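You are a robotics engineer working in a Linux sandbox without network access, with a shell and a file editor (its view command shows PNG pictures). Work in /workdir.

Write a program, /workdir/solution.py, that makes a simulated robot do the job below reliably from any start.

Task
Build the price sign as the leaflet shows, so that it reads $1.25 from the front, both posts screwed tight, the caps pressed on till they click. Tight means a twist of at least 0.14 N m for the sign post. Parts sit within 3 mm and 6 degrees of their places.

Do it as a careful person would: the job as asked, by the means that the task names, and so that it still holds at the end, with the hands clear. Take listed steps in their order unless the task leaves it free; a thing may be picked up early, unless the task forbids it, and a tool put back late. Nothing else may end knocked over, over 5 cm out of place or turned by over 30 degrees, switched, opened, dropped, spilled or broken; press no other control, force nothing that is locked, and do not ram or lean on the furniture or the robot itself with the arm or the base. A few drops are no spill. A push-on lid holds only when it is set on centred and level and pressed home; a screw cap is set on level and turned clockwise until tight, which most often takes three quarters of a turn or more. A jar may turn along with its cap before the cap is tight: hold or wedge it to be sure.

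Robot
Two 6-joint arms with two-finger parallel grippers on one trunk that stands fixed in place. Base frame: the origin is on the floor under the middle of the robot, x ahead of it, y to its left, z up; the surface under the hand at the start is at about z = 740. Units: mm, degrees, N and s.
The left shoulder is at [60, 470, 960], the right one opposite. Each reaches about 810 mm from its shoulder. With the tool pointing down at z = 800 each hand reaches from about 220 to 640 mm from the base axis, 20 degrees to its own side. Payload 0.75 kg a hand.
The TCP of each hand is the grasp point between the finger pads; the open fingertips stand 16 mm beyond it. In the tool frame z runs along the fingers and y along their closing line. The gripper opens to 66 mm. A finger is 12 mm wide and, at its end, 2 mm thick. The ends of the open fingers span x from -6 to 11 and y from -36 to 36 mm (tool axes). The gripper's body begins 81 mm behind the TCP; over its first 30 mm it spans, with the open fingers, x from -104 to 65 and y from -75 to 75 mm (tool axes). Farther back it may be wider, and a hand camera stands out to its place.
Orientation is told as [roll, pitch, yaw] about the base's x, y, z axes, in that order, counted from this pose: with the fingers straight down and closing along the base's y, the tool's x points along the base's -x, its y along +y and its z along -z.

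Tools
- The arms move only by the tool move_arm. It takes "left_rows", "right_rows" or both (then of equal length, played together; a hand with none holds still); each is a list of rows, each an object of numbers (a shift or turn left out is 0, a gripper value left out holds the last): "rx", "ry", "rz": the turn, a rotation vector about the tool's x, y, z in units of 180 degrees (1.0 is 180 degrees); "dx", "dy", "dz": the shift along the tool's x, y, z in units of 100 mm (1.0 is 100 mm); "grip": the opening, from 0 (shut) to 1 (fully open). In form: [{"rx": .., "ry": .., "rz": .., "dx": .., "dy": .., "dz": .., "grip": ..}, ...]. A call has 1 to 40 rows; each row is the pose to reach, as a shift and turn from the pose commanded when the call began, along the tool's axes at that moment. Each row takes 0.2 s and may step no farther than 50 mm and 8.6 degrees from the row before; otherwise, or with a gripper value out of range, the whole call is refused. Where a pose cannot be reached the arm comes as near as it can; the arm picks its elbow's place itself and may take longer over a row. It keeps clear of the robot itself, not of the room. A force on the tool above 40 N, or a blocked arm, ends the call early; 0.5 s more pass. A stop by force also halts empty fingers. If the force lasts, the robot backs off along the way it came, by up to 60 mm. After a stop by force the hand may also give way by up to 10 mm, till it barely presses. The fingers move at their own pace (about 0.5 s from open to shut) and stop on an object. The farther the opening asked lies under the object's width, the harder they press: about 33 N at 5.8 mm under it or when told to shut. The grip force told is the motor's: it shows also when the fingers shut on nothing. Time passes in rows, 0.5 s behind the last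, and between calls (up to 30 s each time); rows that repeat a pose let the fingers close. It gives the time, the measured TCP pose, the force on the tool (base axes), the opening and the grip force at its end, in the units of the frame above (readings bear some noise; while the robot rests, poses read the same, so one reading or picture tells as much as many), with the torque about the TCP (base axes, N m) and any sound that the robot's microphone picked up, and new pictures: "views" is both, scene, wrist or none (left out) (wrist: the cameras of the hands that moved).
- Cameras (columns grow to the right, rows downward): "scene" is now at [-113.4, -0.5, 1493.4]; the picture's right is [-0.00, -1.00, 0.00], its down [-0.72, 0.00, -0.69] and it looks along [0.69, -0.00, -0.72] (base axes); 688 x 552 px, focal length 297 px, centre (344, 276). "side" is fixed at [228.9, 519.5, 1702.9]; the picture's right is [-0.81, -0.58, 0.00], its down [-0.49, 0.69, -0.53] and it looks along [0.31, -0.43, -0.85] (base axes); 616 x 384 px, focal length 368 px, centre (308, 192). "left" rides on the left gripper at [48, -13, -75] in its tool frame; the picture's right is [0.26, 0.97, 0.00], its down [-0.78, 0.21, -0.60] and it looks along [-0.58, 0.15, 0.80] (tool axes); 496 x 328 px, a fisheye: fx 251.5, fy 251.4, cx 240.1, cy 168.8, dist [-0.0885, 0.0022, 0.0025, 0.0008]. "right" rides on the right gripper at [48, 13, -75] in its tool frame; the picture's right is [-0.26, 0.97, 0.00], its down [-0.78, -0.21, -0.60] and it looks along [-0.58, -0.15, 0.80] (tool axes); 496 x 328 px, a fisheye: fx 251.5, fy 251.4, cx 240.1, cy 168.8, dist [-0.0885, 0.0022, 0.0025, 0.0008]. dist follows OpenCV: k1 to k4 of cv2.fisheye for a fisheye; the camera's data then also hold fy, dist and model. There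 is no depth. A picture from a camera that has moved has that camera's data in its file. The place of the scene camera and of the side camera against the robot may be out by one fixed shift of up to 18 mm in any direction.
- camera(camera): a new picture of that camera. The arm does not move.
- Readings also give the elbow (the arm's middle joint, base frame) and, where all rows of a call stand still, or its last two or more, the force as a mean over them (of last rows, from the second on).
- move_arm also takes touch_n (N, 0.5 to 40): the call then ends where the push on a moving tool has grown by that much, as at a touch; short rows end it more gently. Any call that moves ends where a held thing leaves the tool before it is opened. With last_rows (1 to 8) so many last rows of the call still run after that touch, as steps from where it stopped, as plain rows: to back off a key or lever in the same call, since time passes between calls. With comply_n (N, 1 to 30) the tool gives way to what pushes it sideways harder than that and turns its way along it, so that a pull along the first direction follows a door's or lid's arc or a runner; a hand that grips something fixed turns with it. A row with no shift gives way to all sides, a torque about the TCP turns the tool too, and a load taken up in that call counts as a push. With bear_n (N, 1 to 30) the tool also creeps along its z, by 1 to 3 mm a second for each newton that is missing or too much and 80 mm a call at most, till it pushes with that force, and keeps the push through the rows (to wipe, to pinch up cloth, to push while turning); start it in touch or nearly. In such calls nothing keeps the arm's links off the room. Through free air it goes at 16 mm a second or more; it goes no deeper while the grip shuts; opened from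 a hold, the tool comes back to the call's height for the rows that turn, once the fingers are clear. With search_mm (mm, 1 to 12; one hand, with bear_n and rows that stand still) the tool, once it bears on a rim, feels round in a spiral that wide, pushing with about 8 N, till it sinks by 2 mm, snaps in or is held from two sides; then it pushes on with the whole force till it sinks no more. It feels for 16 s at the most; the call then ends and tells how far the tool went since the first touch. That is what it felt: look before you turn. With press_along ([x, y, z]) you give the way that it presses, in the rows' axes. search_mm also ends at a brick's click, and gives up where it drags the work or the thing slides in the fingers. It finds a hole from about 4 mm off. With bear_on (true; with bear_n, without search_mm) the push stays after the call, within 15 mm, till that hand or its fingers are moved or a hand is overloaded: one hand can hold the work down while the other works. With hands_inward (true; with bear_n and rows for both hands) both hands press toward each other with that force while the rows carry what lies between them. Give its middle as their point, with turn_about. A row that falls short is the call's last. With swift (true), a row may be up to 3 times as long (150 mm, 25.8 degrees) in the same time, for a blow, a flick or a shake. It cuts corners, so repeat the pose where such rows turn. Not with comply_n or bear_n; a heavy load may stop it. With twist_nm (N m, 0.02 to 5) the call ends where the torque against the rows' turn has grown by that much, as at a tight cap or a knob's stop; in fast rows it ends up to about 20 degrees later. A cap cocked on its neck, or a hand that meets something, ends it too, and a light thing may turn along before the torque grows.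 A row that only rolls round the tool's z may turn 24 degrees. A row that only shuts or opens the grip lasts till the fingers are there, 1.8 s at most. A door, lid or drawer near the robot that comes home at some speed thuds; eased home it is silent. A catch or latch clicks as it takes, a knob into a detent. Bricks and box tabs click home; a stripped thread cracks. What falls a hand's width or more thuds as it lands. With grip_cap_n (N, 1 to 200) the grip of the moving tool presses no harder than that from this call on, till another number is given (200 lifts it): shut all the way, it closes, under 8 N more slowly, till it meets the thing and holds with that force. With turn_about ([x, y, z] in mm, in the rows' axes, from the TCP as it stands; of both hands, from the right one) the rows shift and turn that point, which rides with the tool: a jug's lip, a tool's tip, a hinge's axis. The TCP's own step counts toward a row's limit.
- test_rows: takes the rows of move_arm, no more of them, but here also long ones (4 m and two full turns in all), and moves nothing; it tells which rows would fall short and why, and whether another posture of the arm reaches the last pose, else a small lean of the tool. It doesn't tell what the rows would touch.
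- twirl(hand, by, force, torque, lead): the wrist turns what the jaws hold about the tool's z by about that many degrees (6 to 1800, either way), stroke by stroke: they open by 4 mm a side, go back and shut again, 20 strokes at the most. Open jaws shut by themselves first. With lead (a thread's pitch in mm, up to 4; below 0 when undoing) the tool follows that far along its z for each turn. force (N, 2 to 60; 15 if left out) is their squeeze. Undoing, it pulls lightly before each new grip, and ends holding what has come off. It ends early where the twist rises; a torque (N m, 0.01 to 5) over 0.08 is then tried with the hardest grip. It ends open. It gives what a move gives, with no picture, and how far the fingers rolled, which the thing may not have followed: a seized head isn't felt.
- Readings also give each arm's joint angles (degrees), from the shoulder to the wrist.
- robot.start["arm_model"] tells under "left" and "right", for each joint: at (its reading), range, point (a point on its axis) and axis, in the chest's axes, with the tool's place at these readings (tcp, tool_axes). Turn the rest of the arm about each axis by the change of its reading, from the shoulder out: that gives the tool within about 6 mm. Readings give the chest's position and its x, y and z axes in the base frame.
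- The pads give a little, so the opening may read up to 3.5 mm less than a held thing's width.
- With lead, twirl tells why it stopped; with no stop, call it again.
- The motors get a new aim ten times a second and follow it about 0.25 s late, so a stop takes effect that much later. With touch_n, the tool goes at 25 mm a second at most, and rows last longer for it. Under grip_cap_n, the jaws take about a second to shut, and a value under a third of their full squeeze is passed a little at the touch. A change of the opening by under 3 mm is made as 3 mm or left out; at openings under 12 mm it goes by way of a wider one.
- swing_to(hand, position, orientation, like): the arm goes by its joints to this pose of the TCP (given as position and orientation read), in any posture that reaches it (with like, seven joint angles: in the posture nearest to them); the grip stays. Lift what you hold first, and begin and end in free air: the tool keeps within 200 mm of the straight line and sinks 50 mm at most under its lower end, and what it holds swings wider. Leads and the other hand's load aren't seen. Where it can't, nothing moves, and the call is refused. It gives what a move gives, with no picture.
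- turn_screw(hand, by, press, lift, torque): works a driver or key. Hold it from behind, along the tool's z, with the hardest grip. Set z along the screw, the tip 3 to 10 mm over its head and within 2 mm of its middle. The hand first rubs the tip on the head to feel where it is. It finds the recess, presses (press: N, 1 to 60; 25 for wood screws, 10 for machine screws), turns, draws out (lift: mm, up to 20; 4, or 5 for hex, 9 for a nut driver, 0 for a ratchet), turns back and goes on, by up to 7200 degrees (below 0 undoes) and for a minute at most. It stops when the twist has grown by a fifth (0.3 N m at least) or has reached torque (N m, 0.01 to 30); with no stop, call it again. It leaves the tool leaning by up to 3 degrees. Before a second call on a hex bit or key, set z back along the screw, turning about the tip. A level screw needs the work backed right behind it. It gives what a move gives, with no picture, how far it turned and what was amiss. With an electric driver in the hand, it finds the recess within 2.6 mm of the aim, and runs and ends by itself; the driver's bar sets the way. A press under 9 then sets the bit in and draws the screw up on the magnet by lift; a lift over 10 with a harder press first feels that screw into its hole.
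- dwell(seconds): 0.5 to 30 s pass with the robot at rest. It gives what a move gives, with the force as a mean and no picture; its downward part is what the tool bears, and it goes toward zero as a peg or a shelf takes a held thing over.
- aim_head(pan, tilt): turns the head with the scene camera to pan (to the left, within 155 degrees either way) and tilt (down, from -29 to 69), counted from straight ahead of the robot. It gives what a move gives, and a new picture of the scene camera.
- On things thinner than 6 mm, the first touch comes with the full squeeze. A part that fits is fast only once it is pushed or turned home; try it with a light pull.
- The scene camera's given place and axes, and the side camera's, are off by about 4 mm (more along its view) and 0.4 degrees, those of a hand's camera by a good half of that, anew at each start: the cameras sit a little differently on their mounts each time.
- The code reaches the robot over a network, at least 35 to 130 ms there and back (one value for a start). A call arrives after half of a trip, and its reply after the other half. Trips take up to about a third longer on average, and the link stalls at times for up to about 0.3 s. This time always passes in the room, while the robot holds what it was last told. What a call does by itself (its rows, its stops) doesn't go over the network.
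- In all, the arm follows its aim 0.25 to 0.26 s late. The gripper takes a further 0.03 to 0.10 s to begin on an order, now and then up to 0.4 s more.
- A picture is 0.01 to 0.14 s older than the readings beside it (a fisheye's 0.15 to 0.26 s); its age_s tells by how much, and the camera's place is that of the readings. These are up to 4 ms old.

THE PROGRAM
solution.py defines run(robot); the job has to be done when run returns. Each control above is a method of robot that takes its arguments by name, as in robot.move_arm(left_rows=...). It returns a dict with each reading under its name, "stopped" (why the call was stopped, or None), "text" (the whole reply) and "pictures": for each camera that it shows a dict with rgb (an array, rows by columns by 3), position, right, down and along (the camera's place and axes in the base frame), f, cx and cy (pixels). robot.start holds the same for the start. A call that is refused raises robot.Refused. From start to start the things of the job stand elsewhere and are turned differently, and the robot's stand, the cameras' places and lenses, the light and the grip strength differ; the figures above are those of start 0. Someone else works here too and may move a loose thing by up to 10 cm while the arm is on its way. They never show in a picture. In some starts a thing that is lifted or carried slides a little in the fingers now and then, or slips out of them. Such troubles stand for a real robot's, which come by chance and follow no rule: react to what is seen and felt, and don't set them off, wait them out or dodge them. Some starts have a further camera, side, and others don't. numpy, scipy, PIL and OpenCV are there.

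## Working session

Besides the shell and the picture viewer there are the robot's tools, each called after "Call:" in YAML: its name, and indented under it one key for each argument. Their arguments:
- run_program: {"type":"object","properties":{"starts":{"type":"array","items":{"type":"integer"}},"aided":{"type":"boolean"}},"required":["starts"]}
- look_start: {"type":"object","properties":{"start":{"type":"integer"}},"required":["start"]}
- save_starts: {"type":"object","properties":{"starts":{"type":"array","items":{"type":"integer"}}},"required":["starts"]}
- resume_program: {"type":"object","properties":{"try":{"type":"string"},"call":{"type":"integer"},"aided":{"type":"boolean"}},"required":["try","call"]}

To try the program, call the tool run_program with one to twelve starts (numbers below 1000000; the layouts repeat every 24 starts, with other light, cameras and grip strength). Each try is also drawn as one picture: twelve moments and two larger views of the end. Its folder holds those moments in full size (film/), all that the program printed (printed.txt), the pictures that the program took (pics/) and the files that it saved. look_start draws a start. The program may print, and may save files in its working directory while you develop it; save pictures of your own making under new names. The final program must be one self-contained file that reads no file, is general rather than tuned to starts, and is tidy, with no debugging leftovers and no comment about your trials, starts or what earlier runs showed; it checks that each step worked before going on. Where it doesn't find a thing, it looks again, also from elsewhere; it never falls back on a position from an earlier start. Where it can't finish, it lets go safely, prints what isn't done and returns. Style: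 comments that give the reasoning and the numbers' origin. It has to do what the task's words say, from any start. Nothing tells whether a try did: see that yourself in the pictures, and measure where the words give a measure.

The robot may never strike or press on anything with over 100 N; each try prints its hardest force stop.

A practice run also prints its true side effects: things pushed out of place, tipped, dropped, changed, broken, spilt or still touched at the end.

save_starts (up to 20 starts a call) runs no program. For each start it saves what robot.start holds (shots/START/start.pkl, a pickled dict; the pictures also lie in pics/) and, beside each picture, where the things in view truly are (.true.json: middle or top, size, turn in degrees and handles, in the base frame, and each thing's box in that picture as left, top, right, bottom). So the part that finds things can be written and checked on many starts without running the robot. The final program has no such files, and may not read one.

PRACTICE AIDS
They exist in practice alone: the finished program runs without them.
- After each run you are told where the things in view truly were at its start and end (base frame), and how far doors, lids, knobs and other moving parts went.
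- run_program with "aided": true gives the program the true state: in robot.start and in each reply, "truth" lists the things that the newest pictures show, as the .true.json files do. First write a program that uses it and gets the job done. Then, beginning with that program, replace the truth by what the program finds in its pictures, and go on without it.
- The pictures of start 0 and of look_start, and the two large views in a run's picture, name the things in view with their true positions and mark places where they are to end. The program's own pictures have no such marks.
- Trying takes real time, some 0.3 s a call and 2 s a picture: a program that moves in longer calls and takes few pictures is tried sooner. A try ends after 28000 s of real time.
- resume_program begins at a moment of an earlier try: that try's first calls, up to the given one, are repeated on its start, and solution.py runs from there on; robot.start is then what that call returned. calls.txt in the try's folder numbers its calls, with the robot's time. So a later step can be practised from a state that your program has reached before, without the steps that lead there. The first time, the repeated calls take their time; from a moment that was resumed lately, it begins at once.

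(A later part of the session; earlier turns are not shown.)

```bash
cd /workdir && for d in runs/040_*; do echo "== $d"; cut -c1-170 $d/printed.txt; done
```

```text
== runs/040_start191
the right cap: the cap is not where it was
The sign is built and reads $1.25
== runs/040_start192
bringing the grooved rail within reach: the right arm was stopped: stopped in row 22 (right hand): the held thing left the tool; the commanded pose is now the measured on
The sign is built and reads $1.25
== runs/040_start193
The sign is built and reads $1.25
== runs/040_start194
The sign is built and reads $1.25
== runs/040_start195
bringing the grooved rail within reach: the grooved rail is not where it was
The sign is built and reads $1.25
== runs/040_start196
bringing the base within reach: the base is not where it was
bringing the grooved rail within reach: the grooved rail is not where it was
The sign is built and reads $1.25
== runs/040_start197
The sign is built and reads $1.25
== runs/040_start198
The sign is built and reads $1.25
== runs/040_start199
bringing the base within reach: the base is not where it was
The sign is built and reads $1.25
== runs/040_start258
The sign is built and reads $1.25
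== runs/040_start259
The sign is built and reads $1.25
== runs/040_start260
the grooved rail: the left arm was stopped: stopped in row 6 (left hand): the held thing left the tool; the commanded pose is now the measured one
The sign is built and reads $1.25
```

View /workdir/runs/040_start260/film.png

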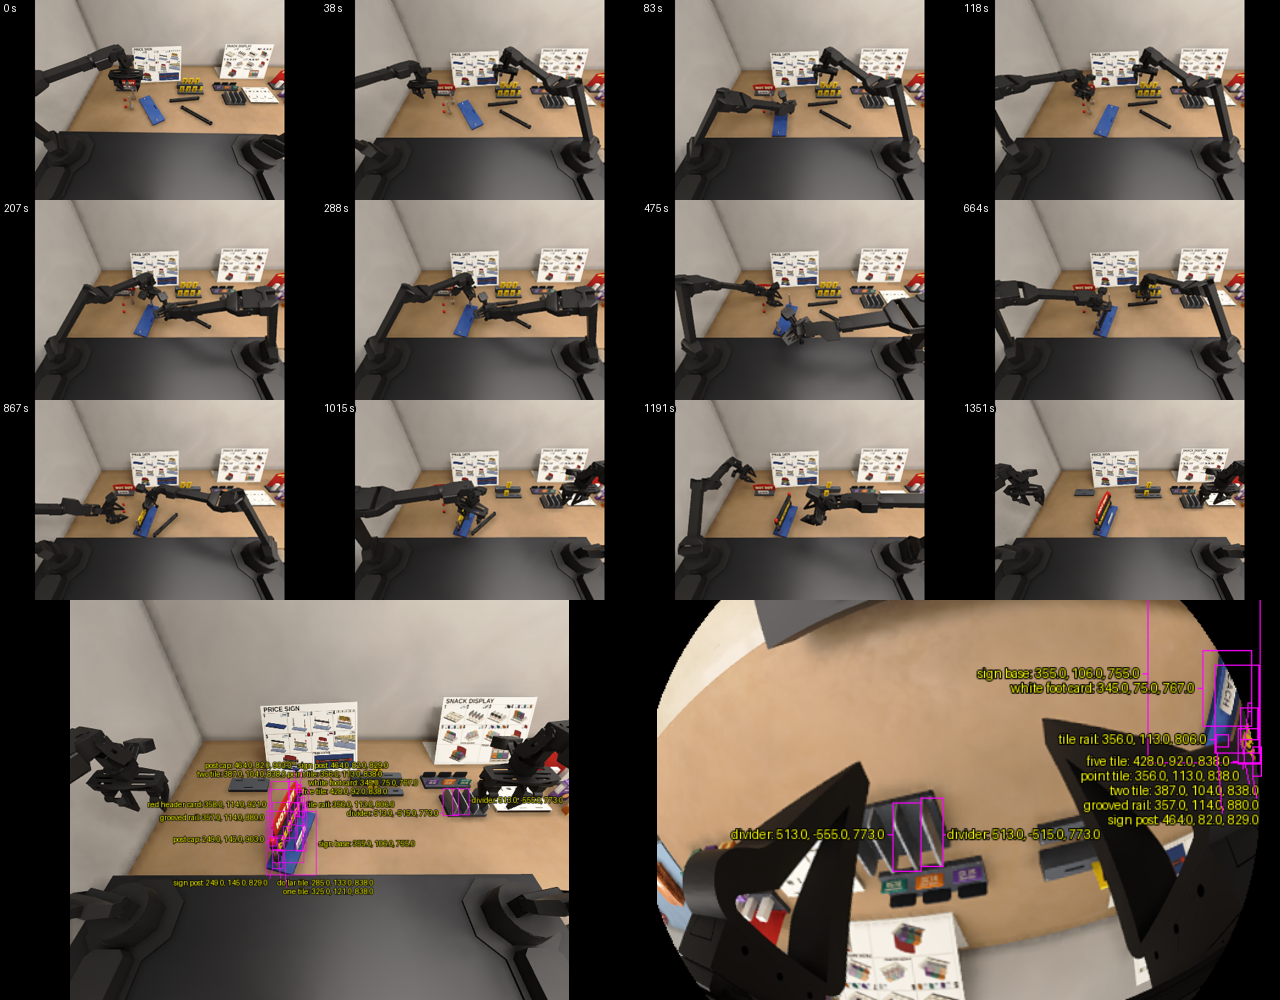

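```bash
cd /workdir; ls runs/040_start260 runs/040_start260/film | head -40; sed -n 1,30p audit.py
```

```text
runs/040_start260:
calls.txt
film
film.png
pics
printed.txt
solution.py

runs/040_start260/film:
00_0s.png
01_38s.png
02_83s.png
03_118s.png
04_207s.png
05_288s.png
06_475s.png
07_664s.png
08_867s.png
09_1015s.png
10_1191s.png
11_1351s.png
# python audit.py [-sSEED] [-uSTEPS] layouts : model clearances of every move in the mock, by caller
exec(open('mock.py').read().split("if __name__")[0])
patch()
seed=int(next((a[2:] for a in sys.argv if a.startswith('-s')),0)); upto=int(next((a[2:] for a in sys.argv if a.startswith('-u')),99))
OUT={}
def audit(self,arm,path,openings):
    names=[f.name for f in traceback.extract_stack()[:-2] if f.name not in('<module>','follow','slide','<lambda>','clasp')]
    loc=sys._getframe(2); parts=set()
    while loc is not None:
        for k in ('part','post','card','tile','cap','rail'):
            if loc.f_code.co_name not in('<module>','place_base') and isinstance(loc.f_locals.get(k),Body): parts.add(loc.f_locals[k])
        loc=loc.f_back
    for b in self.bodies:
        if b.rides_on(arm) or b in parts: continue
        lim=22 if b.kind=='post' and b.parent is None else 3
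        for q in path:
            for o in openings:
                sol=arm.solids(q,o)
                if b.kind=='base' and 'pull' in names: continue
                c=clearance(sol,[(b.shape,b.pose)],lim)
                if arm.held is not None and b.parent is None and b.kind in GRIPS: c=min(c,clearance([(arm.held.shape,arm.pose_at(q)@arm.held.place)],[(b.shape,b.pose)],lim))
                if c<lim:
                    key=(b.kind+('*' if b.parent is None else ''),'>'.join(names[-2:])); OUT[key]=min(c,OUT.get(key,99))
f1=Rig.follow
def follow(self,arm,path,speed,opening=None,**k):
    audit(self,arm,joint_line([arm.q,*path]),[arm.opening if opening is None else opening]); return f1(self,arm,path,speed,opening,**k)
Rig.follow=follow
g1=Rig.grip
def grip(self,arm,opening,**k):
    audit(self,arm,[arm.q],[opening]); return g1(self,arm,opening,**k)
```

Call:
run_program:
  starts: [261,262,272,273,274,275,276,277,278,279,280,281]

```text
start 261: the program ran to its end; ended at 1087 s after 685 calls; force stops 0; side effects: none; picture: runs/041_start261/film.png
truly, at the start (base frame, mm): sign base middle [460.0, 68.0, 755.0], turned -128.0 degrees; tile rail middle [466.0, -277.0, 750.0], turned -94.0 degrees; five tile middle [588.0, -162.0, 780.0], turned -90.0 degrees; dollar tile middle [588.0, -266.0, 780.0], turned -90.0 degrees; point tile middle [588.0, -318.0, 780.0], turned -90.0 degrees; two tile middle [653.0, -188.0, 812.0], turned -90.0 degrees; one tile middle [653.0, -292.0, 812.0], turned -90.0 degrees; grooved rail middle [534.0, -256.0, 751.0], turned -94.0 degrees; red header card middle [660.0, 320.0, 786.0], turned -90.0 degrees; white foot card middle [616.0, 320.0, 767.0], turned -90.0 degrees; sign post middle [444.0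, 263.0, 813.0], turned 87.0 degrees; sign post middle [512.0, 345.0, 813.0], turned 72.0 degrees; post cap middle [336.0, 231.0, 751.0], turned 86.0 degrees; post cap middle [392.0, 514.0, 751.0], turned 115.0 degrees; divider middle [513.0, -635.0, 773.0], turned 0.0 degrees; divider middle [513.0, -595.0, 773.0], turned 0.0 degrees
truly, at the end (base frame, mm): sign base middle [344.0, 136.0, 755.0], turned -31.0 degrees; tile rail middle [348.0, 142.0, 806.0], turned 149.0 degrees; five tile middle [411.0, 103.0, 838.0], turned -31.0 degrees; dollar tile middle [285.0, 180.0, 838.0], turned -31.0 degrees; point tile middle [348.0, 142.0, 838.0], turned -31.0 degrees; two tile middle [376.0, 125.0, 838.0], turned -31.0 degrees; one tile middle [319.0, 159.0, 838.0], turned -31.0 degrees; grooved rail middle [349.0, 143.0, 880.0], turned -31.0 degrees; red header card middle [660.0, 320.0, 786.0], turned -90.0 degrees; white foot card middle [616.0, 320.0, 767.0], turned -90.0 degrees; sign post middle [444.0, 84.0, 829.0], turned -155.0 degrees; sign post middle [253.0, 201.0, 829.0], turned -178.0 degrees; post cap middle [336.0, 231.0, 751.0], turned 86.0 degrees; post cap middle [392.0, 514.0, 751.0], turned 115.0 degrees; divider middle [513.0, -515.0, 773.0], turned 0.0 degrees; divider middle [513.0, -555.0, 773.0], turned 0.0 degrees
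bringing the base within reach: the base is not where it was
the right cap: the cap cannot be moved from where it is
the right cap: the cap cannot be moved from where it is
the right cap: the cap cannot be moved from where it is
the right cap: the cap cannot be moved from where it is
the right cap: the cap cannot be moved from where it is
the right cap: the cap cannot be moved from where it is
Not done: the right cap, the left cap, the header card, setting the header upright, the foot card, a last look at the header

start 262: the program ran to its end; ended at 1283 s after 868 calls; force stops 0; side effects: none; picture: runs/041_start262/film.png
truly, at the start (base frame, mm): sign base middle [467.0, 43.0, 755.0], turned 18.0 degrees; tile rail middle [369.0, -224.0, 750.0], turned 98.0 degrees; five tile middle [588.0, -162.0, 780.0], turned -90.0 degrees; dollar tile middle [588.0, -266.0, 780.0], turned -90.0 degrees; point tile middle [588.0, -318.0, 780.0], turned -90.0 degrees; two tile middle [653.0, -188.0, 812.0], turned -90.0 degrees; one tile middle [653.0, -292.0, 812.0], turned -90.0 degrees; grooved rail middle [484.0, -284.0, 751.0], turned 99.0 degrees; red header card middle [660.0, 320.0, 786.0], turned -90.0 degrees; white foot card middle [616.0, 320.0, 767.0], turned -90.0 degrees; sign post middle [583.0, 227.0, 813.0], turned 51.0 degrees; sign post middle [406.0, 259.0, 813.0], turned 97.0 degrees; post cap middle [571.0, 373.0, 751.0], turned 104.0 degrees; post cap middle [455.0, 431.0, 751.0], turned 56.0 degrees; three tile middle [588.0, -214.0, 780.0], turned -90.0 degrees; seven tile middle [653.0, -240.0, 812.0], turned -90.0 degrees
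truly, at the end (base frame, mm): sign base middle [347.0, 112.0, 755.0], turned -24.0 degrees; tile rail middle [350.0, 118.0, 806.0], turned -24.0 degrees; five tile middle [416.0, 88.0, 838.0], turned -24.0 degrees; dollar tile middle [282.0, 149.0, 838.0], turned -24.0 degrees; point tile middle [349.0, 118.0, 838.0], turned -24.0 degrees; two tile middle [379.0, 104.0, 838.0], turned -24.0 degrees; one tile middle [319.0, 132.0, 838.0], turned -24.0 degrees; grooved rail middle [350.0, 119.0, 880.0], turned -24.0 degrees; red header card middle [350.0, 119.0, 921.0], turned -24.0 degrees; white foot card middle [333.0, 82.0, 767.0], turned -24.0 degrees; sign post middle [248.0, 165.0, 829.0], turned 81.0 degrees; sign post middle [452.0, 72.0, 829.0], turned -82.0 degrees; post cap middle [452.0, 72.0, 903.0], turned 51.0 degrees; post cap middle [248.0, 165.0, 903.0], turned -1.0 degrees; divider middle [513.0, -515.0, 773.0], turned 0.0 degrees; divider middle [513.0, -555.0, 773.0], turned 0.0 degrees
the right cap: the cap is not where it was
The sign is built and reads $1.25

start 272: the program ran to its end; ended at 1435 s after 958 calls; force stops 1, the hardest at 40 N; side effects: none; picture: runs/041_start272/film.png
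truly, at the start (base frame, mm): sign base middle [476.0, 70.0, 755.0], turned 166.0 degrees; tile rail middle [377.0, -228.0, 750.0], turned -104.0 degrees; five tile middle [588.0, -162.0, 780.0], turned -90.0 degrees; dollar tile middle [588.0, -266.0, 780.0], turned -90.0 degrees; point tile middle [588.0, -318.0, 780.0], turned -90.0 degrees; two tile middle [653.0, -188.0, 812.0], turned -90.0 degrees; one tile middle [653.0, -292.0, 812.0], turned -90.0 degrees; grooved rail middle [456.0, -73.0, 751.0], turned 0.0 degrees; red header card middle [660.0, 320.0, 786.0], turned -90.0 degrees; white foot card middle [616.0, 320.0, 767.0], turned -90.0 degrees; sign post middle [567.0, 294.0, 813.0], turned 112.0 degrees; sign post middle [503.0, 254.0, 813.0], turned 79.0 degrees; post cap middle [374.0, 243.0, 751.0], turned 81.0 degrees; post cap middle [450.0, 463.0, 751.0], turned 124.0 degrees; divider middle [513.0, -635.0, 773.0], turned 0.0 degrees; divider middle [513.0, -595.0, 773.0], turned 0.0 degrees
truly, at the end (base frame, mm): sign base middle [352.0, 127.0, 755.0], turned -16.0 degrees; tile rail middle [354.0, 133.0, 806.0], turned -16.0 degrees; five tile middle [425.0, 112.0, 838.0], turned -16.0 degrees; dollar tile middle [283.0, 154.0, 838.0], turned -16.0 degrees; point tile middle [353.0, 133.0, 838.0], turned -16.0 degrees; two tile middle [386.0, 124.0, 838.0], turned -16.0 degrees; one tile middle [323.0, 142.0, 838.0], turned -16.0 degrees; grooved rail middle [354.0, 134.0, 880.0], turned 164.0 degrees; red header card middle [353.0, 134.0, 921.0], turned -16.0 degrees; white foot card middle [343.0, 96.0, 767.0], turned -16.0 degrees; sign post middle [246.0, 165.0, 829.0], turned -120.0 degrees; sign post middle [462.0, 103.0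, 829.0], turned 167.0 degrees; post cap middle [462.0, 103.0, 903.0], turned 65.0 degrees; post cap middle [246.0, 165.0, 903.0], turned 78.0 degrees; divider middle [513.0, -515.0, 773.0], turned 0.0 degrees; divider middle [513.0, -555.0, 773.0], turned 0.0 degrees
the header card: the header card does not sit in its place
The sign is built and reads $1.25

start 273: the program ran to its end; ended at 1278 s after 866 calls; force stops 0; side effects: none; picture: runs/041_start273/film.png
truly, at the start (base frame, mm): sign base middle [355.0, 28.0, 755.0], turned -82.0 degrees; tile rail middle [507.0, 61.0, 750.0], turned 101.0 degrees; five tile middle [588.0, -162.0, 780.0], turned -90.0 degrees; dollar tile middle [588.0, -266.0, 780.0], turned -90.0 degrees; point tile middle [588.0, -318.0, 780.0], turned -90.0 degrees; two tile middle [653.0, -188.0, 812.0], turned -90.0 degrees; one tile middle [653.0, -292.0, 812.0], turned -90.0 degrees; grooved rail middle [417.0, -326.0, 751.0], turned 7.0 degrees; red header card middle [660.0, 320.0, 786.0], turned -90.0 degrees; white foot card middle [616.0, 320.0, 767.0], turned -90.0 degrees; sign post middle [586.0, 112.0, 813.0], turned 80.0 degrees; sign post middle [487.0, 324.0, 813.0], turned 91.0 degrees; post cap middle [561.0, 298.0, 751.0], turned 54.0 degrees; post cap middle [437.0, 474.0, 751.0], turned -50.0 degrees; divider middle [513.0, -635.0, 773.0], turned 0.0 degrees; divider middle [513.0, -595.0, 773.0], turned 0.0 degrees
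truly, at the end (base frame, mm): sign base middle [339.0, 126.0, 755.0], turned -39.0 degrees; tile rail middle [343.0, 132.0, 806.0], turned -39.0 degrees; five tile middle [400.0, 85.0, 838.0], turned -39.0 degrees; dollar tile middle [285.0, 177.0, 838.0], turned -39.0 degrees; point tile middle [343.0, 131.0, 838.0], turned -38.0 degrees; two tile middle [368.0, 111.0, 838.0], turned -39.0 degrees; one tile middle [317.0, 152.0, 838.0], turned -38.0 degrees; grooved rail middle [343.0, 131.0, 880.0], turned -39.0 degrees; red header card middle [343.0, 130.0, 921.0], turned -39.0 degrees; white foot card middle [318.0, 101.0, 767.0], turned -39.0 degrees; sign post middle [431.0, 62.0, 829.0], turned -62.0 degrees; sign post middle [256.0, 202.0, 829.0], turned -152.0 degrees; post cap middle [431.0, 62.0, 903.0], turned 43.0 degrees; post cap middle [256.0, 202.0, 903.0], turned -89.0 degrees; divider middle [513.0, -515.0, 773.0], turned 0.0 degrees; divider middle [513.0, -555.0, 773.0], turned 0.0 degrees
The sign is built and reads $1.25

start 274: the program ran to its end; ended at 1297 s after 799 calls; force stops 0; side effects: none; picture: runs/041_start274/film.png
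truly, at the start (base frame, mm): sign base middle [427.0, 148.0, 755.0], turned 3.0 degrees; tile rail middle [381.0, -97.0, 750.0], turned 134.0 degrees; five tile middle [588.0, -112.0, 780.0], turned -90.0 degrees; dollar tile middle [588.0, -216.0, 780.0], turned -90.0 degrees; point tile middle [588.0, -268.0, 780.0], turned -90.0 degrees; two tile middle [653.0, -138.0, 812.0], turned -90.0 degrees; one tile middle [653.0, -242.0, 812.0], turned -90.0 degrees; grooved rail middle [512.0, -204.0, 751.0], turned -92.0 degrees; red header card middle [660.0, 370.0, 786.0], turned -90.0 degrees; white foot card middle [616.0, 370.0, 767.0], turned -90.0 degrees; sign post middle [427.0, 319.0, 813.0], turned 126.0 degrees; sign post middle [350.0, 290.0, 813.0], turned 97.0 degrees; post cap middle [471.0, 385.0, 751.0], turned 94.0 degrees; post cap middle [443.0, 469.0, 751.0], turned 173.0 degrees; divider middle [513.0, -585.0, 773.0], turned 0.0 degrees; divider middle [513.0, -545.0, 773.0], turned 0.0 degrees
truly, at the end (base frame, mm): sign base middle [343.0, 113.0, 755.0], turned -18.0 degrees; tile rail middle [345.0, 120.0, 806.0], turned -18.0 degrees; five tile middle [415.0, 97.0, 838.0], turned -18.0 degrees; dollar tile middle [274.0, 142.0, 838.0], turned -17.0 degrees; point tile middle [345.0, 119.0, 838.0], turned -18.0 degrees; two tile middle [376.0, 110.0, 838.0], turned -18.0 degrees; one tile middle [313.0, 130.0, 838.0], turned -18.0 degrees; grooved rail middle [345.0, 120.0, 880.0], turned 162.0 degrees; red header card middle [345.0, 119.0, 921.0], turned -18.0 degrees; white foot card middle [334.0, 82.0, 767.0], turned -18.0 degrees; sign post middle [239.0, 154.0, 829.0], turned -110.0 degrees; sign post middle [452.0, 86.0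, 829.0], turned -150.0 degrees; post cap middle [452.0, 86.0, 903.0], turned 46.0 degrees; post cap middle [239.0, 154.0, 903.0], turned 94.0 degrees; divider middle [513.0, -465.0, 773.0], turned 0.0 degrees; divider middle [513.0, -505.0, 773.0], turned 0.0 degrees
The sign is built and reads $1.25

start 275: the program ran to its end; ended at 1335 s after 869 calls; force stops 0; side effects: none; picture: runs/041_start275/film.png
truly, at the start (base frame, mm): sign base middle [467.0, 108.0, 755.0], turned 177.0 degrees; tile rail middle [603.0, -18.0, 750.0], turned 11.0 degrees; five tile middle [588.0, -112.0, 780.0], turned -90.0 degrees; dollar tile middle [588.0, -216.0, 780.0], turned -90.0 degrees; point tile middle [588.0, -268.0, 780.0], turned -90.0 degrees; two tile middle [653.0, -138.0, 812.0], turned -90.0 degrees; one tile middle [653.0, -242.0, 812.0], turned -90.0 degrees; grooved rail middle [410.0, -189.0, 751.0], turned 91.0 degrees; red header card middle [660.0, 370.0, 786.0], turned -90.0 degrees; white foot card middle [616.0, 370.0, 767.0], turned -90.0 degrees; sign post middle [545.0, 226.0, 813.0], turned 118.0 degrees; sign post middle [413.0, 275.0, 813.0], turned 104.0 degrees; post cap middle [462.0, 454.0, 751.0], turned 118.0 degrees; post cap middle [496.0, 535.0, 751.0], turned -140.0 degrees; divider middle [513.0, -585.0, 773.0], turned 0.0 degrees; divider middle [513.0, -545.0, 773.0], turned 0.0 degrees
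truly, at the end (base frame, mm): sign base middle [345.0, 137.0, 755.0], turned -31.0 degrees; tile rail middle [349.0, 143.0, 806.0], turned 149.0 degrees; five tile middle [411.0, 104.0, 838.0], turned -32.0 degrees; dollar tile middle [286.0, 181.0, 838.0], turned -31.0 degrees; point tile middle [349.0, 142.0, 838.0], turned -31.0 degrees; two tile middle [376.0, 125.0, 838.0], turned -31.0 degrees; one tile middle [321.0, 160.0, 838.0], turned -31.0 degrees; grooved rail middle [349.0, 143.0, 880.0], turned -31.0 degrees; red header card middle [348.0, 143.0, 921.0], turned -31.0 degrees; white foot card middle [328.0, 109.0, 767.0], turned -31.0 degrees; sign post middle [254.0, 201.0, 829.0], turned -112.0 degrees; sign post middle [445.0, 85.0, 829.0], turned -76.0 degrees; post cap middle [445.0, 85.0, 903.0], turned 85.0 degrees; post cap middle [254.0, 201.0, 903.0], turned 156.0 degrees; divider middle [513.0, -465.0, 773.0], turned 0.0 degrees; divider middle [513.0, -505.0, 773.0], turned 0.0 degrees
The sign is built and reads $1.25

start 276: the program ran to its end; ended at 1202 s after 834 calls; force stops 0; side effects: none; picture: runs/041_start276/film.png
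truly, at the start (base frame, mm): sign base middle [457.0, 70.0, 755.0], turned 177.0 degrees; tile rail middle [420.0, -272.0, 750.0], turned -64.0 degrees; five tile middle [588.0, -162.0, 780.0], turned -90.0 degrees; dollar tile middle [588.0, -266.0, 780.0], turned -90.0 degrees; point tile middle [588.0, -318.0, 780.0], turned -90.0 degrees; two tile middle [653.0, -188.0, 812.0], turned -90.0 degrees; one tile middle [653.0, -292.0, 812.0], turned -90.0 degrees; grooved rail middle [534.0, -259.0, 751.0], turned -86.0 degrees; red header card middle [660.0, 320.0, 786.0], turned -90.0 degrees; white foot card middle [616.0, 320.0, 767.0], turned -90.0 degrees; sign post middle [394.0, 259.0, 813.0], turned 57.0 degrees; sign post middle [559.0, 235.0, 813.0], turned 89.0 degrees; post cap middle [379.0, 376.0, 751.0], turned 83.0 degrees; post cap middle [463.0, 457.0, 751.0], turned 114.0 degrees; three tile middle [588.0, -214.0, 780.0], turned -90.0 degrees; seven tile middle [653.0, -240.0, 812.0], turned -90.0 degrees
truly, at the end (base frame, mm): sign base middle [357.0, 127.0, 755.0], turned -30.0 degrees; tile rail middle [360.0, 133.0, 806.0], turned 150.0 degrees; five tile middle [424.0, 95.0, 838.0], turned -30.0 degrees; dollar tile middle [296.0, 169.0, 838.0], turned -30.0 degrees; point tile middle [361.0, 132.0, 838.0], turned -30.0 degrees; two tile middle [388.0, 116.0, 838.0], turned -30.0 degrees; one tile middle [332.0, 149.0, 838.0], turned -30.0 degrees; grooved rail middle [361.0, 133.0, 880.0], turned 150.0 degrees; red header card middle [360.0, 132.0, 921.0], turned -30.0 degrees; white foot card middle [341.0, 99.0, 767.0], turned -30.0 degrees; sign post middle [458.0, 77.0, 829.0], turned -160.0 degrees; sign post middle [264.0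, 189.0, 829.0], turned -137.0 degrees; post cap middle [458.0, 77.0, 903.0], turned 84.0 degrees; post cap middle [264.0, 189.0, 903.0], turned 55.0 degrees; divider middle [513.0, -515.0, 773.0], turned 0.0 degrees; divider middle [513.0, -555.0, 773.0], turned 0.0 degrees
The sign is built and reads $1.25

start 277: the program ran to its end; ended at 1232 s after 831 calls; force stops 0; side effects: none; picture: runs/041_start277/film.png
truly, at the start (base frame, mm): sign base middle [410.0, 70.0, 755.0], turned 80.0 degrees; tile rail middle [385.0, -264.0, 750.0], turned 73.0 degrees; five tile middle [588.0, -162.0, 780.0], turned -90.0 degrees; dollar tile middle [588.0, -266.0, 780.0], turned -90.0 degrees; point tile middle [588.0, -318.0, 780.0], turned -90.0 degrees; two tile middle [653.0, -188.0, 812.0], turned -90.0 degrees; one tile middle [653.0, -292.0, 812.0], turned -90.0 degrees; grooved rail middle [472.0, -224.0, 751.0], turned -94.0 degrees; red header card middle [660.0, 320.0, 786.0], turned -90.0 degrees; white foot card middle [616.0, 320.0, 767.0], turned -90.0 degrees; sign post middle [396.0, 251.0, 813.0], turned 71.0 degrees; sign post middle [552.0, 290.0, 813.0], turned 85.0 degrees; post cap middle [360.0, 302.0, 751.0], turned 114.0 degrees; post cap middle [583.0, 342.0, 751.0], turned 124.0 degrees; divider middle [513.0, -635.0, 773.0], turned 0.0 degrees; divider middle [513.0, -595.0, 773.0], turned 0.0 degrees
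truly, at the end (base frame, mm): sign base middle [355.0, 109.0, 755.0], turned -18.0 degrees; tile rail middle [357.0, 116.0, 806.0], turned 163.0 degrees; five tile middle [427.0, 93.0, 838.0], turned -17.0 degrees; dollar tile middle [286.0, 138.0, 838.0], turned -17.0 degrees; point tile middle [357.0, 116.0, 838.0], turned -17.0 degrees; two tile middle [388.0, 106.0, 838.0], turned -17.0 degrees; one tile middle [326.0, 125.0, 838.0], turned -17.0 degrees; grooved rail middle [357.0, 115.0, 880.0], turned -18.0 degrees; red header card middle [357.0, 114.0, 921.0], turned -18.0 degrees; white foot card middle [344.0, 78.0, 767.0], turned -18.0 degrees; sign post middle [464.0, 82.0, 829.0], turned -160.0 degrees; sign post middle [250.0, 150.0, 829.0], turned 178.0 degrees; post cap middle [464.0, 82.0, 903.0], turned 97.0 degrees; post cap middle [251.0, 150.0, 903.0], turned 75.0 degrees; divider middle [513.0, -515.0, 773.0], turned 0.0 degrees; divider middle [513.0, -555.0, 773.0], turned 0.0 degrees
The sign is built and reads $1.25

start 278: the program ran to its end; ended at 1134 s after 763 calls; force stops 0; side effects: none; picture: runs/041_start278/film.png
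truly, at the start (base frame, mm): sign base middle [511.0, 88.0, 755.0], turned -9.0 degrees; tile rail middle [284.0, -102.0, 750.0], turned 95.0 degrees; five tile middle [588.0, -112.0, 780.0], turned -90.0 degrees; dollar tile middle [588.0, -216.0, 780.0], turned -90.0 degrees; point tile middle [588.0, -268.0, 780.0], turned -90.0 degrees; two tile middle [653.0, -138.0, 812.0], turned -90.0 degrees; one tile middle [653.0, -242.0, 812.0], turned -90.0 degrees; grooved rail middle [410.0, -192.0, 751.0], turned 66.0 degrees; red header card middle [660.0, 370.0, 786.0], turned -90.0 degrees; white foot card middle [616.0, 370.0, 767.0], turned -90.0 degrees; sign post middle [394.0, 253.0, 813.0], turned 88.0 degrees; sign post middle [463.0, 279.0, 813.0], turned 101.0 degrees; post cap middle [402.0, 379.0, 751.0], turned 94.0 degrees; post cap middle [388.0, 463.0, 751.0], turned -23.0 degrees; divider middle [513.0, -585.0, 773.0], turned 0.0 degrees; divider middle [513.0, -545.0, 773.0], turned 0.0 degrees
truly, at the end (base frame, mm): sign base middle [345.0, 115.0, 755.0], turned -12.0 degrees; tile rail middle [346.0, 122.0, 806.0], turned 168.0 degrees; five tile middle [418.0, 106.0, 838.0], turned -12.0 degrees; dollar tile middle [273.0, 137.0, 838.0], turned -12.0 degrees; point tile middle [345.0, 122.0, 838.0], turned -12.0 degrees; two tile middle [377.0, 115.0, 838.0], turned -12.0 degrees; one tile middle [314.0, 128.0, 838.0], turned -12.0 degrees; grooved rail middle [346.0, 122.0, 880.0], turned 168.0 degrees; red header card middle [347.0, 121.0, 921.0], turned -12.0 degrees; white foot card middle [337.0, 84.0, 767.0], turned -12.0 degrees; sign post middle [456.0, 99.0, 829.0], turned -157.0 degrees; sign post middle [237.0, 146.0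, 829.0], turned -147.0 degrees; post cap middle [456.0, 99.0, 903.0], turned 51.0 degrees; post cap middle [237.0, 146.0, 903.0], turned -65.0 degrees; divider middle [513.0, -465.0, 773.0], turned 0.0 degrees; divider middle [513.0, -505.0, 773.0], turned 0.0 degrees
bringing the base within reach: the base is not where it was
bringing the base within reach: the base is not where it was
The sign is built and reads $1.25

start 279: the program ran to its end; ended at 1382 s after 904 calls; force stops 0; side effects: none; picture: runs/041_start279/film.png
truly, at the start (base frame, mm): sign base middle [480.0, 81.0, 755.0], turned 142.0 degrees; tile rail middle [360.0, -224.0, 750.0], turned -29.0 degrees; five tile middle [588.0, -162.0, 780.0], turned -90.0 degrees; dollar tile middle [588.0, -266.0, 780.0], turned -90.0 degrees; point tile middle [588.0, -318.0, 780.0], turned -90.0 degrees; two tile middle [653.0, -188.0, 812.0], turned -90.0 degrees; one tile middle [653.0, -292.0, 812.0], turned -90.0 degrees; grooved rail middle [537.0, -186.0, 751.0], turned -94.0 degrees; red header card middle [660.0, 320.0, 786.0], turned -90.0 degrees; white foot card middle [616.0, 320.0, 767.0], turned -90.0 degrees; sign post middle [425.0, 255.0, 813.0], turned 88.0 degrees; sign post middle [494.0, 252.0, 813.0], turned 91.0 degrees; post cap middle [516.0, 420.0, 751.0], turned -140.0 degrees; post cap middle [361.0, 520.0, 751.0], turned 138.0 degrees; divider middle [513.0, -635.0, 773.0], turned 0.0 degrees; divider middle [513.0, -595.0, 773.0], turned 0.0 degrees
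truly, at the end (base frame, mm): sign base middle [360.0, 122.0, 755.0], turned -19.0 degrees; tile rail middle [362.0, 129.0, 806.0], turned 161.0 degrees; five tile middle [431.0, 105.0, 838.0], turned -19.0 degrees; dollar tile middle [292.0, 152.0, 838.0], turned -19.0 degrees; point tile middle [361.0, 129.0, 838.0], turned -19.0 degrees; two tile middle [392.0, 118.0, 838.0], turned -19.0 degrees; one tile middle [331.0, 139.0, 838.0], turned -19.0 degrees; grooved rail middle [362.0, 129.0, 880.0], turned -19.0 degrees; red header card middle [362.0, 128.0, 921.0], turned -19.0 degrees; white foot card middle [349.0, 92.0, 767.0], turned -19.0 degrees; sign post middle [468.0, 93.0, 829.0], turned -157.0 degrees; sign post middle [256.0, 166.0, 829.0], turned -140.0 degrees; post cap middle [468.0, 93.0, 903.0], turned 50.0 degrees; post cap middle [256.0, 166.0, 903.0], turned 89.0 degrees; divider middle [513.0, -515.0, 773.0], turned 0.0 degrees; divider middle [513.0, -555.0, 773.0], turned 0.0 degrees
bringing the base within reach: the base is not where it was
The sign is built and reads $1.25

start 280: the program ran to its end; ended at 1426 s after 890 calls; force stops 0; side effects: none; picture: runs/041_start280/film.png
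truly, at the start (base frame, mm): sign base middle [398.0, 155.0, 755.0], turned 176.0 degrees; tile rail middle [448.0, -61.0, 750.0], turned 73.0 degrees; five tile middle [588.0, -162.0, 780.0], turned -90.0 degrees; dollar tile middle [588.0, -266.0, 780.0], turned -90.0 degrees; point tile middle [588.0, -318.0, 780.0], turned -90.0 degrees; two tile middle [653.0, -188.0, 812.0], turned -90.0 degrees; one tile middle [653.0, -292.0, 812.0], turned -90.0 degrees; grooved rail middle [515.0, -337.0, 751.0], turned 110.0 degrees; red header card middle [660.0, 320.0, 786.0], turned -90.0 degrees; white foot card middle [616.0, 320.0, 767.0], turned -90.0 degrees; sign post middle [422.0, 246.0, 813.0], turned 125.0 degrees; sign post middle [480.0, 342.0, 813.0], turned 86.0 degrees; post cap middle [580.0, 426.0, 751.0], turned -134.0 degrees; post cap middle [504.0, 472.0, 751.0], turned 71.0 degrees; divider middle [513.0, -635.0, 773.0], turned 0.0 degrees; divider middle [513.0, -595.0, 773.0], turned 0.0 degrees
truly, at the end (base frame, mm): sign base middle [340.0, 125.0, 755.0], turned -25.0 degrees; tile rail middle [343.0, 131.0, 806.0], turned 155.0 degrees; five tile middle [410.0, 99.0, 838.0], turned -25.0 degrees; dollar tile middle [276.0, 162.0, 838.0], turned -25.0 degrees; point tile middle [343.0, 131.0, 838.0], turned -25.0 degrees; two tile middle [372.0, 117.0, 838.0], turned -25.0 degrees; one tile middle [312.0, 145.0, 838.0], turned -25.0 degrees; grooved rail middle [343.0, 132.0, 880.0], turned -25.0 degrees; red header card middle [343.0, 132.0, 921.0], turned -25.0 degrees; white foot card middle [326.0, 96.0, 767.0], turned -25.0 degrees; sign post middle [445.0, 84.0, 829.0], turned -25.0 degrees; sign post middle [242.0, 179.0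, 829.0], turned -142.0 degrees; post cap middle [242.0, 179.0, 903.0], turned -159.0 degrees; post cap middle [445.0, 84.0, 903.0], turned 46.0 degrees; divider middle [513.0, -515.0, 773.0], turned 0.0 degrees; divider middle [513.0, -555.0, 773.0], turned 0.0 degrees
The sign is built and reads $1.25

start 281: the program ran to its end; ended at 1198 s after 753 calls; force stops 0; side effects: none; picture: runs/041_start281/film.png
truly, at the start (base frame, mm): sign base middle [465.0, 43.0, 755.0], turned -77.0 degrees; tile rail middle [525.0, -290.0, 750.0], turned -79.0 degrees; five tile middle [588.0, -162.0, 780.0], turned -90.0 degrees; dollar tile middle [588.0, -266.0, 780.0], turned -90.0 degrees; point tile middle [588.0, -318.0, 780.0], turned -90.0 degrees; two tile middle [653.0, -188.0, 812.0], turned -90.0 degrees; one tile middle [653.0, -292.0, 812.0], turned -90.0 degrees; grooved rail middle [383.0, -227.0, 751.0], turned -57.0 degrees; red header card middle [660.0, 320.0, 786.0], turned -90.0 degrees; white foot card middle [616.0, 320.0, 767.0], turned -90.0 degrees; sign post middle [544.0, 294.0, 813.0], turned 121.0 degrees; sign post middle [538.0, 225.0, 813.0], turned 111.0 degrees; post cap middle [416.0, 313.0, 751.0], turned -178.0 degrees; post cap middle [505.0, 379.0, 751.0], turned -143.0 degrees; divider middle [513.0, -635.0, 773.0], turned 0.0 degrees; slotted shelf base middle [565.0, -810.0, 748.0], turned -90.0 degrees
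truly, at the end (base frame, mm): sign base middle [351.0, 111.0, 755.0], turned -32.0 degrees; tile rail middle [354.0, 117.0, 806.0], turned 148.0 degrees; five tile middle [417.0, 77.0, 838.0], turned -32.0 degrees; dollar tile middle [291.0, 155.0, 838.0], turned -32.0 degrees; point tile middle [355.0, 116.0, 838.0], turned -32.0 degrees; two tile middle [382.0, 99.0, 838.0], turned -32.0 degrees; one tile middle [326.0, 134.0, 838.0], turned -32.0 degrees; grooved rail middle [355.0, 117.0, 880.0], turned 148.0 degrees; red header card middle [354.0, 117.0, 921.0], turned -32.0 degrees; white foot card middle [333.0, 84.0, 767.0], turned -32.0 degrees; sign post middle [260.0, 176.0, 829.0], turned -102.0 degrees; sign post middle [450.0, 58.0, 829.0], turned 128.0 degrees; post cap middle [450.0, 58.0, 903.0], turned 179.0 degrees; post cap middle [260.0, 176.0, 903.0], turned 154.0 degrees; divider middle [513.0, -515.0, 773.0], turned 0.0 degrees; divider middle [513.0, -555.0, 773.0], turned 0.0 degrees
the grooved rail: the grooved rail is not where it was
The sign is built and reads $1.25
```

```bash
cd /workdir; cmp solution.py bak/final040.py && echo same
```

```text
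same
```

```bash
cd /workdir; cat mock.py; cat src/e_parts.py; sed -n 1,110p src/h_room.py
```

```text
# offline kinematic mock: python mock.py 'code using R' layouts...
from dev import *; exec(source()); from lay import things; import traceback
KINDS = {'sign base': 'base', 'sign post': 'post', 'post cap': 'cap', 'tile rail': 'tile rail', 'grooved rail': 'grooved rail'}
class Mock:
    class Refused(Exception): pass
    def __init__(s):
        s.cmd={h:forward(h,REST[h]+sag(h,REST[h])) for h in HANDS}; s.q={h:REST[h].copy() for h in HANDS}; s.w={h:66. for h in HANDS}; s.clock=0; s.n=0; s.strain={h:0 for h in HANDS}; s.start=s.reply()
    def reply(s):
        r=dict(clock=s.clock,stopped=None,text='',pictures={})
        for h in HANDS:
            T=forward(h,s.q[h]); r[h+'_position']=T[:3,3]; r[h+'_orientation']=Rotation.from_matrix(T[:3,:3]@DOWN).as_euler('xyz',degrees=True); r[h+'_joint angles']=np.insert(s.q[h],2,0); r[h+'_grip_width']=s.w[h]; r[h+'_contact_force']=np.zeros(3); r[h+'_torque']=UP*.3
        return r
    def move_arm(s,**k):
        s.n+=1
        for h in HANDS:
            rows=k.get(h+'_rows')
            if rows:
                assert len(rows)<=40; prev=pose(); s.clock+=.2*len(rows)+.6
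                for w in rows:
                    T=nudge(np.array([w[k] for k in("dx","dy","dz","rx","ry","rz")])*sigmas(100.,180.)); g=gap(prev,T); prev=T
                    assert length(g[:3])<=50 and (length(g[3:])<=8.6 or length(g[:5])<.01 and abs(g[5])<=24),g
                    if 'grip' in w: s.w[h]=w['grip']*66
                s.cmd[h]=s.cmd[h]@T
        return s.reply()
    def dwell(s,seconds): s.n+=1; s.clock+=seconds+.4; return s.reply()
def patch():
    f0=Rig.follow
    def follow(self,arm,path,*a,**k):
        assert all(q is not None for q in path)
        self.robot.q[arm.hand]=np.array(path[-1]); out=f0(self,arm,path,*a,**k)
        if k.get('push') is not None and abs(k['push'][2])>10: self.clicks+=1
        return 'torque' if 'twist_nm' in k else out
    Rig.follow=follow
    def look(self,*arms):
        self.call('dwell',seconds=.5)
        for b in self.all('post'):
            if b.parent is self.base: b.place=b.place.copy(); b.place[2,3]=POST_SEAT
        return {b:1. for b in self.bodies}
    Finding.look=look
    def clasp(self,arm,grip,what): self.grip(arm,grip.width); V and print('   %s takes %s yaw %d pitch %d at %s t=%d'%(arm.hand,what,grip.yaw,grip.pitch,grip.point,self.robot.clock)); LOG.append(what[:2]+what[-1]+':'+arm.hand[0]+str(grip.pitch)+('/%d'%gap(grip.place,grip.approach)[3].round() if 'card' in what else ''))
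    Handling.clasp=clasp
    r0=Building.roll
    def roll(self,arm,to,**k):
        r0(self,arm,to,**k); self.robot.q[arm.hand][5]=to; self.read(self.robot.reply()); return 'torque' if k else None
    Building.roll=roll
V=False; LOG=[]
def world(s,cls,seed=0):
    R=cls(Mock()); rng=np.random.default_rng(seed+s)
    for a in R.arms.values():
        a.command=R.robot.cmd[a.hand]
        if seed: a.errors[:]=rng.normal(size=len(ARM_SIGMAS))*ARM_SIGMAS; a.refresh()
    for t in things(s):
        x,y,_=t['centre']; n=t['name']
        if n in KINDS: R.add(KINDS[n],standing(x,y,t['yaw']),np.zeros(6))
        if n=='five tile':
            rack=R.add('rack',standing(588,y-78,-90),np.zeros(6))
            for (k,p),sign in zip(CONTENTS['rack'],'53$.271'): R.tiles[sign]=R.add(k,pose(p),np.zeros(6),rack)
        if n=='red header card':
            st=R.add('stand',standing(638,y,-90),np.zeros(6)); R.add('header card',pose((0,22,4.5)),np.zeros(6),st); R.add('foot card',pose((0,-22,4.5)),np.zeros(6),st)
    for b in R.bodies: b.checked=True
    R.base=R.all('base')[0]
    return R
if __name__=='__main__':
    patch(); V='-v' in sys.argv; cls=Job if 'Job' in globals() else Building; seed=int(next((a[2:] for a in sys.argv if a.startswith('-s')),0))
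    for s in [int(a) for a in sys.argv[1:] if a[0]!='-'] or range(24):
        R=world(s,cls,seed); t=time.process_time(); LOG.clear(); err=''
        try:
            for name,step in list(R.steps())[1:]: step()
            R.finish()
        except Stuck as e: err='STUCK '+name+': '+str(e)+' '+' '.join(f.name for f in traceback.extract_tb(e.__traceback__)[2:])
        print(s,'cpu %.0f'%(time.process_time()-t),'t=%d'%R.robot.clock,' '.join(LOG),err,flush=True)
# ---------------------------------------------------------------------------
# The kit, measured from close pictures. A part's origin is the middle of its underside;
# x runs to the right of someone who reads the sign, y to its back, z up.
# ---------------------------------------------------------------------------

BASE_TOP = 15.0
STUD_X, STUD_Y, STUD_TOP = 112.0, 7.5, 30.0
FOOT_SLOT_Y = -32.5
POST_FOOT, POST_SHOULDER, POST_TOP = 40.0, 114.0, 146.0
RAIL_HEIGHT = {"tile rail": 20.0, "grooved rail": 22.0}
RAIL_BORE = {"tile rail": 7.2, "grooved rail": 4.65}
TILE_HEIGHT, TILE_THICK = 72.0, 6.0
SLOT_X = (-74.0, -33.0, 0.0, 33.0, 74.0)
PRICE = "$1.25"
ROUND = ("post", "cap")
# What stands in the two holders: the tiles in their rack, of which one slot is narrow, and the cards in their stand.
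CONTENTS = {"rack": [("point tile" if x == 78 else "tile", (x, 0, 4)) for x in (-78, -26, 26, 78)]
            + [("tile", (x, 65, 36)) for x in (-52, 0, 52)],
            "stand": [("header card", (0, 22, 4.5)), ("foot card", (0, -22, 4.5))]}


def base_shape():
    """Only the edges of its top: the glossy sides mirror the table and merge with their shadow."""
    corners = np.array([(1, 1, 1), (-1, 1, 1), (-1, -1, 1), (1, -1, 1)]) * (131.7, 47.2, BASE_TOP - 0.4)  # less the rounding
    shape = Shape().solid(np.vstack([corners, corners * (1, 1, 0)]))
    for a, b in zip(corners, np.roll(corners, -1, 0)):
        out = 0.01 * unit(np.cross(b - a, UP))
        shape.line(a, b, out + UP, out - UP, BLUE)
    shape.slot(0, FOOT_SLOT_Y, BASE_TOP, 42.5, 6.3, BLUE)
    for x in (-STUD_X, STUD_X):
        shape.drum(x, STUD_Y, 3.6, BASE_TOP, STUD_TOP - 1, CHROME)
    return shape


def rail_shape(kind, slots=(), end=98.0):
    height, bore = RAIL_HEIGHT[kind], RAIL_BORE[kind]
    shape = Shape().box((-end, -10.95, 0), (end, 10.95, height - 0.3), DARK)
    for side in (-1, 1):
        shape.drum(side * STUD_X, 0, 12, 0, height, DARK).rim(side * STUD_X, 0, height, bore, 1, DARK, True)
        shape.block((side * 90, side * 108), (-8, 8), (0, height + 0.3))
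    for x, long, wide in slots:
        shape.slot(x, 0, height, long, wide, DARK)
    return shape


def post_shape(stuff, thickness=1.0, aside=0.0):
    shape = Shape()
    for radius, low, high in (13, 0, POST_FOOT), (6.5, POST_FOOT, POST_SHOULDER), (3.95, POST_SHOULDER, POST_TOP):
        shape.drum(aside * radius, 0, thickness * radius, low, high, stuff)
    return shape


def tile_shape(wide):
    return Shape().box((-wide / 2, -TILE_THICK / 2, 0), (wide / 2, TILE_THICK / 2, TILE_HEIGHT), YELLOW)


def cap_shape():
    dome = [(2.6 + 7.3 * np.cos(a), 14.7 + 7.3 * np.sin(a)) for a in np.radians(np.arange(0, 90, 1.5))]
    shape = Shape()
    shape.lathe(0, 0, [(9.9, z) for z in range(1, 15)] + dome, RED)
    shape.rim(0, 0, 0, 9.85, -1, RED, step=1.0)
    return shape.pillar(0, 0, 9.9, 0, 14.7).pillar(0, 0, 7, 14.7, 20.4).pillar(0, 0, 2.6, 20.4, 22)


def card_shape(top, tabs, tab_wide, tab_high, stuff):
    """top is the outline from the lower right corner round to the lower left one."""
    outline = list(top)
    shape = Shape().solid([(x, y, z) for x, z in top for y in (-2, 2)])
    for x in tabs:
        left, right = x - tab_wide / 2, x + tab_wide / 2
        outline += [(left, tab_high), (left, 0), (right, 0), (right, tab_high)]
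        shape.block((left, right), (-2, 2), (0, tab_high))
    return shape.plate(outline, 4, stuff)


def mirrored(half):
    return list(half) + [(-x, z) for x, z in half[::-1] if x]


SHAPES = {
    "base": base_shape(),
    "post": post_shape(CHROME),
    # Only the upper part shows, which mirrors the grey ceiling; the rest mirrors the table.
    "fallen post": post_shape(SILVER, 0.8, -0.28),
    "tile rail": rail_shape("tile rail", [(x, 37 if x else 21, 8.2) for x in SLOT_X]),
    "grooved rail": rail_shape("grooved rail", [(x, 31, 6.0) for x in (-49, 49)]),
    "tile": tile_shape(36),
    "point tile": tile_shape(20),
    "cap": cap_shape(),
    "header card": card_shape(mirrored([(95, 11)] + [(x, 81 - 14 * (x / 95) ** 2) for x in (95, 76, 57, 38, 19, 0)]),
                              (-50, 50), 31.5, 11, RED),
    "foot card": card_shape(mirrored([(42.2, 11), (45, 13.8), (45, 42.2), (42.2, 45)]), (0,), 41, 11, WHITE),
    "rack": Shape().box((-110, -17.7, 0), (110, 17.7, 17.2), SLATE).box((-110, 47.3, 0), (110, 82.7, 49), SLATE),
    "stand": Shape().box((-85.4, -37, 0), (85.4, 37, 14.7), SLATE),
}
# A rail that has fallen is drawn without slots till it is known to be upright. On its side it rests on its round
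# ends and shows a face that is longer than its top; its origin stays on the table, so that the same grips serve.
TUMBLED = (" without slots", " on its side")
SHAPES.update({kind + TUMBLED[0]: rail_shape(kind) for kind in RAIL_HEIGHT})
SHAPES.update({kind + TUMBLED[1]: Turned(rail_shape(kind, end=100.5), pose((0, height / 2, 12), rot_x(90)))
               for kind, height in RAIL_HEIGHT.items()})


# ---------------------------------------------------------------------------
# The room: what is in the way, free paths, and looking.
# ---------------------------------------------------------------------------

# The robot's own deck, the wall on the left at its nearest, and the leaflets that lean back behind the kit.
FIXTURES = [(Shape().block((-400, 185), (-700, 700), (600, 835), 60), pose()),
            (Shape().block((-400, 1100), (648, 800), (600, 1600), 200), pose()),
            (Shape().solid([(x, y, z) for x, z in ((748, TABLE), (1000, TABLE), (880, 1015), (1000, 1015))
                            for y in (-280, 400)], 60), pose())]
NEIGHBOUR_KIT = Shape().block((270, 1000), (-330, 330), (0, 150), 60)  # in the tile rack's frame
# A standing post tips at a touch, so it is given a berth: a wide one on long moves, which are the least exact.
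POST_BERTH = {wary: Shape().pillar(0, 0, 40 if wary else 20, 0, POST_TOP + 10) for wary in (False, True)}
REST = {hand: joints(hand, pose((265, -ROLL_SIGN[hand] * 430, 1040), tool_axes())) for hand in HANDS}


class Room(Rig):
    def __init__(self, robot):
        super().__init__(robot)
        self.bodies = []

    def add(self, kind, place, sigma, parent=None):
        self.bodies.append(self.belief.add(Body(kind, place, parent), sigma))
        return self.bodies[-1]

    def all(self, *kinds):
        return [body for body in self.bodies if body.kind in kinds]

    def obstacles(self, arm, skip=(), wary=False, other_arm=True):
        """What the arm must not touch."""
        found = FIXTURES + [(NEIGHBOUR_KIT, rack.pose) for rack in self.all("rack")]
        for body in self.bodies:
            if body not in skip and not body.rides_on(arm) and (other_arm or not body.rides_on(self.other(arm))):
                loose_post = body.kind == "post" and body.parent is None
                found.append((POST_BERTH[wary] if loose_post else body.shape, body.pose))
        return found + self.other(arm).solids() if other_arm else found

    def room(self, arm, q, obstacles, far, opening=None):
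        """The clearance of the arm, and of what it holds, in a posture."""
        solids = arm.solids(q, opening)
        if arm.held is not None:
            solids.append((arm.held.shape, arm.pose_at(q) @ arm.held.place))
        return clearance(solids, obstacles, min(far, above_table(solids)))

    def free(self, arm, path, obstacles, margin, ends):
        """Whether a path of postures keeps the margin; over its ends it may be as tight as they are."""
        tools = [forward(arm.hand, q) for q in path]
        travel = np.cumsum([length((B - A)[:2, 3]) + 2 * length(gap(A, B)[3:]) for A, B in zip(tools[:1] + tools, tools)])
        needed = np.minimum(margin, np.minimum(ends[0] + 0.1 * travel, ends[1] + 0.1 * (travel[-1] - travel)) - 2)
        order = sorted(range(len(path)), key=lambda i: i % 4)
        return all(self.room(arm, path[i], obstacles, margin) >= needed[i] for i in order)

    def route(self, arm, goal, wary):
        """Postures from here to the goal, by way of postures that lift the hand as little as will do."""
        obstacles, margin = self.obstacles(arm, wary=wary), 35 if wary else 14
        ends = [self.room(arm, q, obstacles, margin) for q in (arm.q, goal)]
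        if wary and min(ends) < 0:
            obstacles = self.obstacles(arm)
            ends = [self.room(arm, q, obstacles, margin) for q in (arm.q, goal)]
        # The hand is wide, so it may have to roll before it sets out or after it has arrived.
        detours = (lambda a, b: [], lambda a, b: [np.r_[a[:5], b[5]]], lambda a, b: [np.r_[b[:5], a[5]]])
        for (back, lifts), detour in itertools.product(((0, (40, 80, 130)), (0, (40,)), (50, (40, 80))), detours):
            up, down = ladder(arm.hand, arm.q, back, lifts), ladder(arm.hand, goal, 0, lifts)
            for i, j in sorted(itertools.product(range(len(up)), range(len(down))), key=sum):
                path = joint_line(up[:i + 1] + detour(up[i], down[j]) + down[j::-1])
                if self.free(arm, path, obstacles, margin, ends):
                    return path[1:]
        return None

    def travel(self, arm, goal, opening=None, onward=0.0):
        """Goes to a posture or a true tool pose by a free path. The other arm gives way, also for
        the stretch that the tool is to go onward from there."""
        q = arm.aim(goal) if np.ndim(goal) == 2 else goal
        if reserve(q) < -6:
            raise Stuck("a pose is out of the %s arm's reach" % arm.hand)
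        self.make_room(arm, [q, joints(arm.hand, forward(arm.hand, q) @ pose((0, 0, onward)))])
        path = self.route(arm, q, True)
        if path is None:
            self.withdraw(self.other(arm))
            path = self.route(arm, q, True) or self.route(arm, q, False)
        if path is None:
            raise Stuck("no free path for the %s arm" % arm.hand)
        stopped = self.follow(arm, path, 150 if arm.held else 200, opening)
        if stopped:
            raise Stuck("the %s arm was stopped: %s" % (arm.hand, stopped))

    def make_room(self, arm, postures):
        other = self.other(arm)
        if any(clearance(arm.solids(q, FULL_OPENING), other.solids(), 40) < 40 for q in postures if q is not None):
            self.withdraw(other)

    def withdraw(self, arm):
        if np.abs(arm.q - REST[arm.hand]).max() < 5:
            return
        path = self.route(arm, REST[arm.hand], True) or self.route(arm, REST[arm.hand], False)
        if path is None or self.follow(arm, path, 200):
            raise Stuck("the %s arm could not withdraw" % arm.hand)

    def picture(self, arm):
        view = View(self.robot.camera(camera=arm.hand)["pictures"][arm.hand])
        mask_fingers(view, arm.camera.place, arm.opening)
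        return view

    def riders(self, body):
        return [other for other in self.bodies if other is not body and other.rides_on(body)]

    def whole(self, body):
        """The shape of a body with all that stands in it. These parts are square to it, or turned about."""
        if not self.riders(body):
            return body.shape
        shape = Shape()
```

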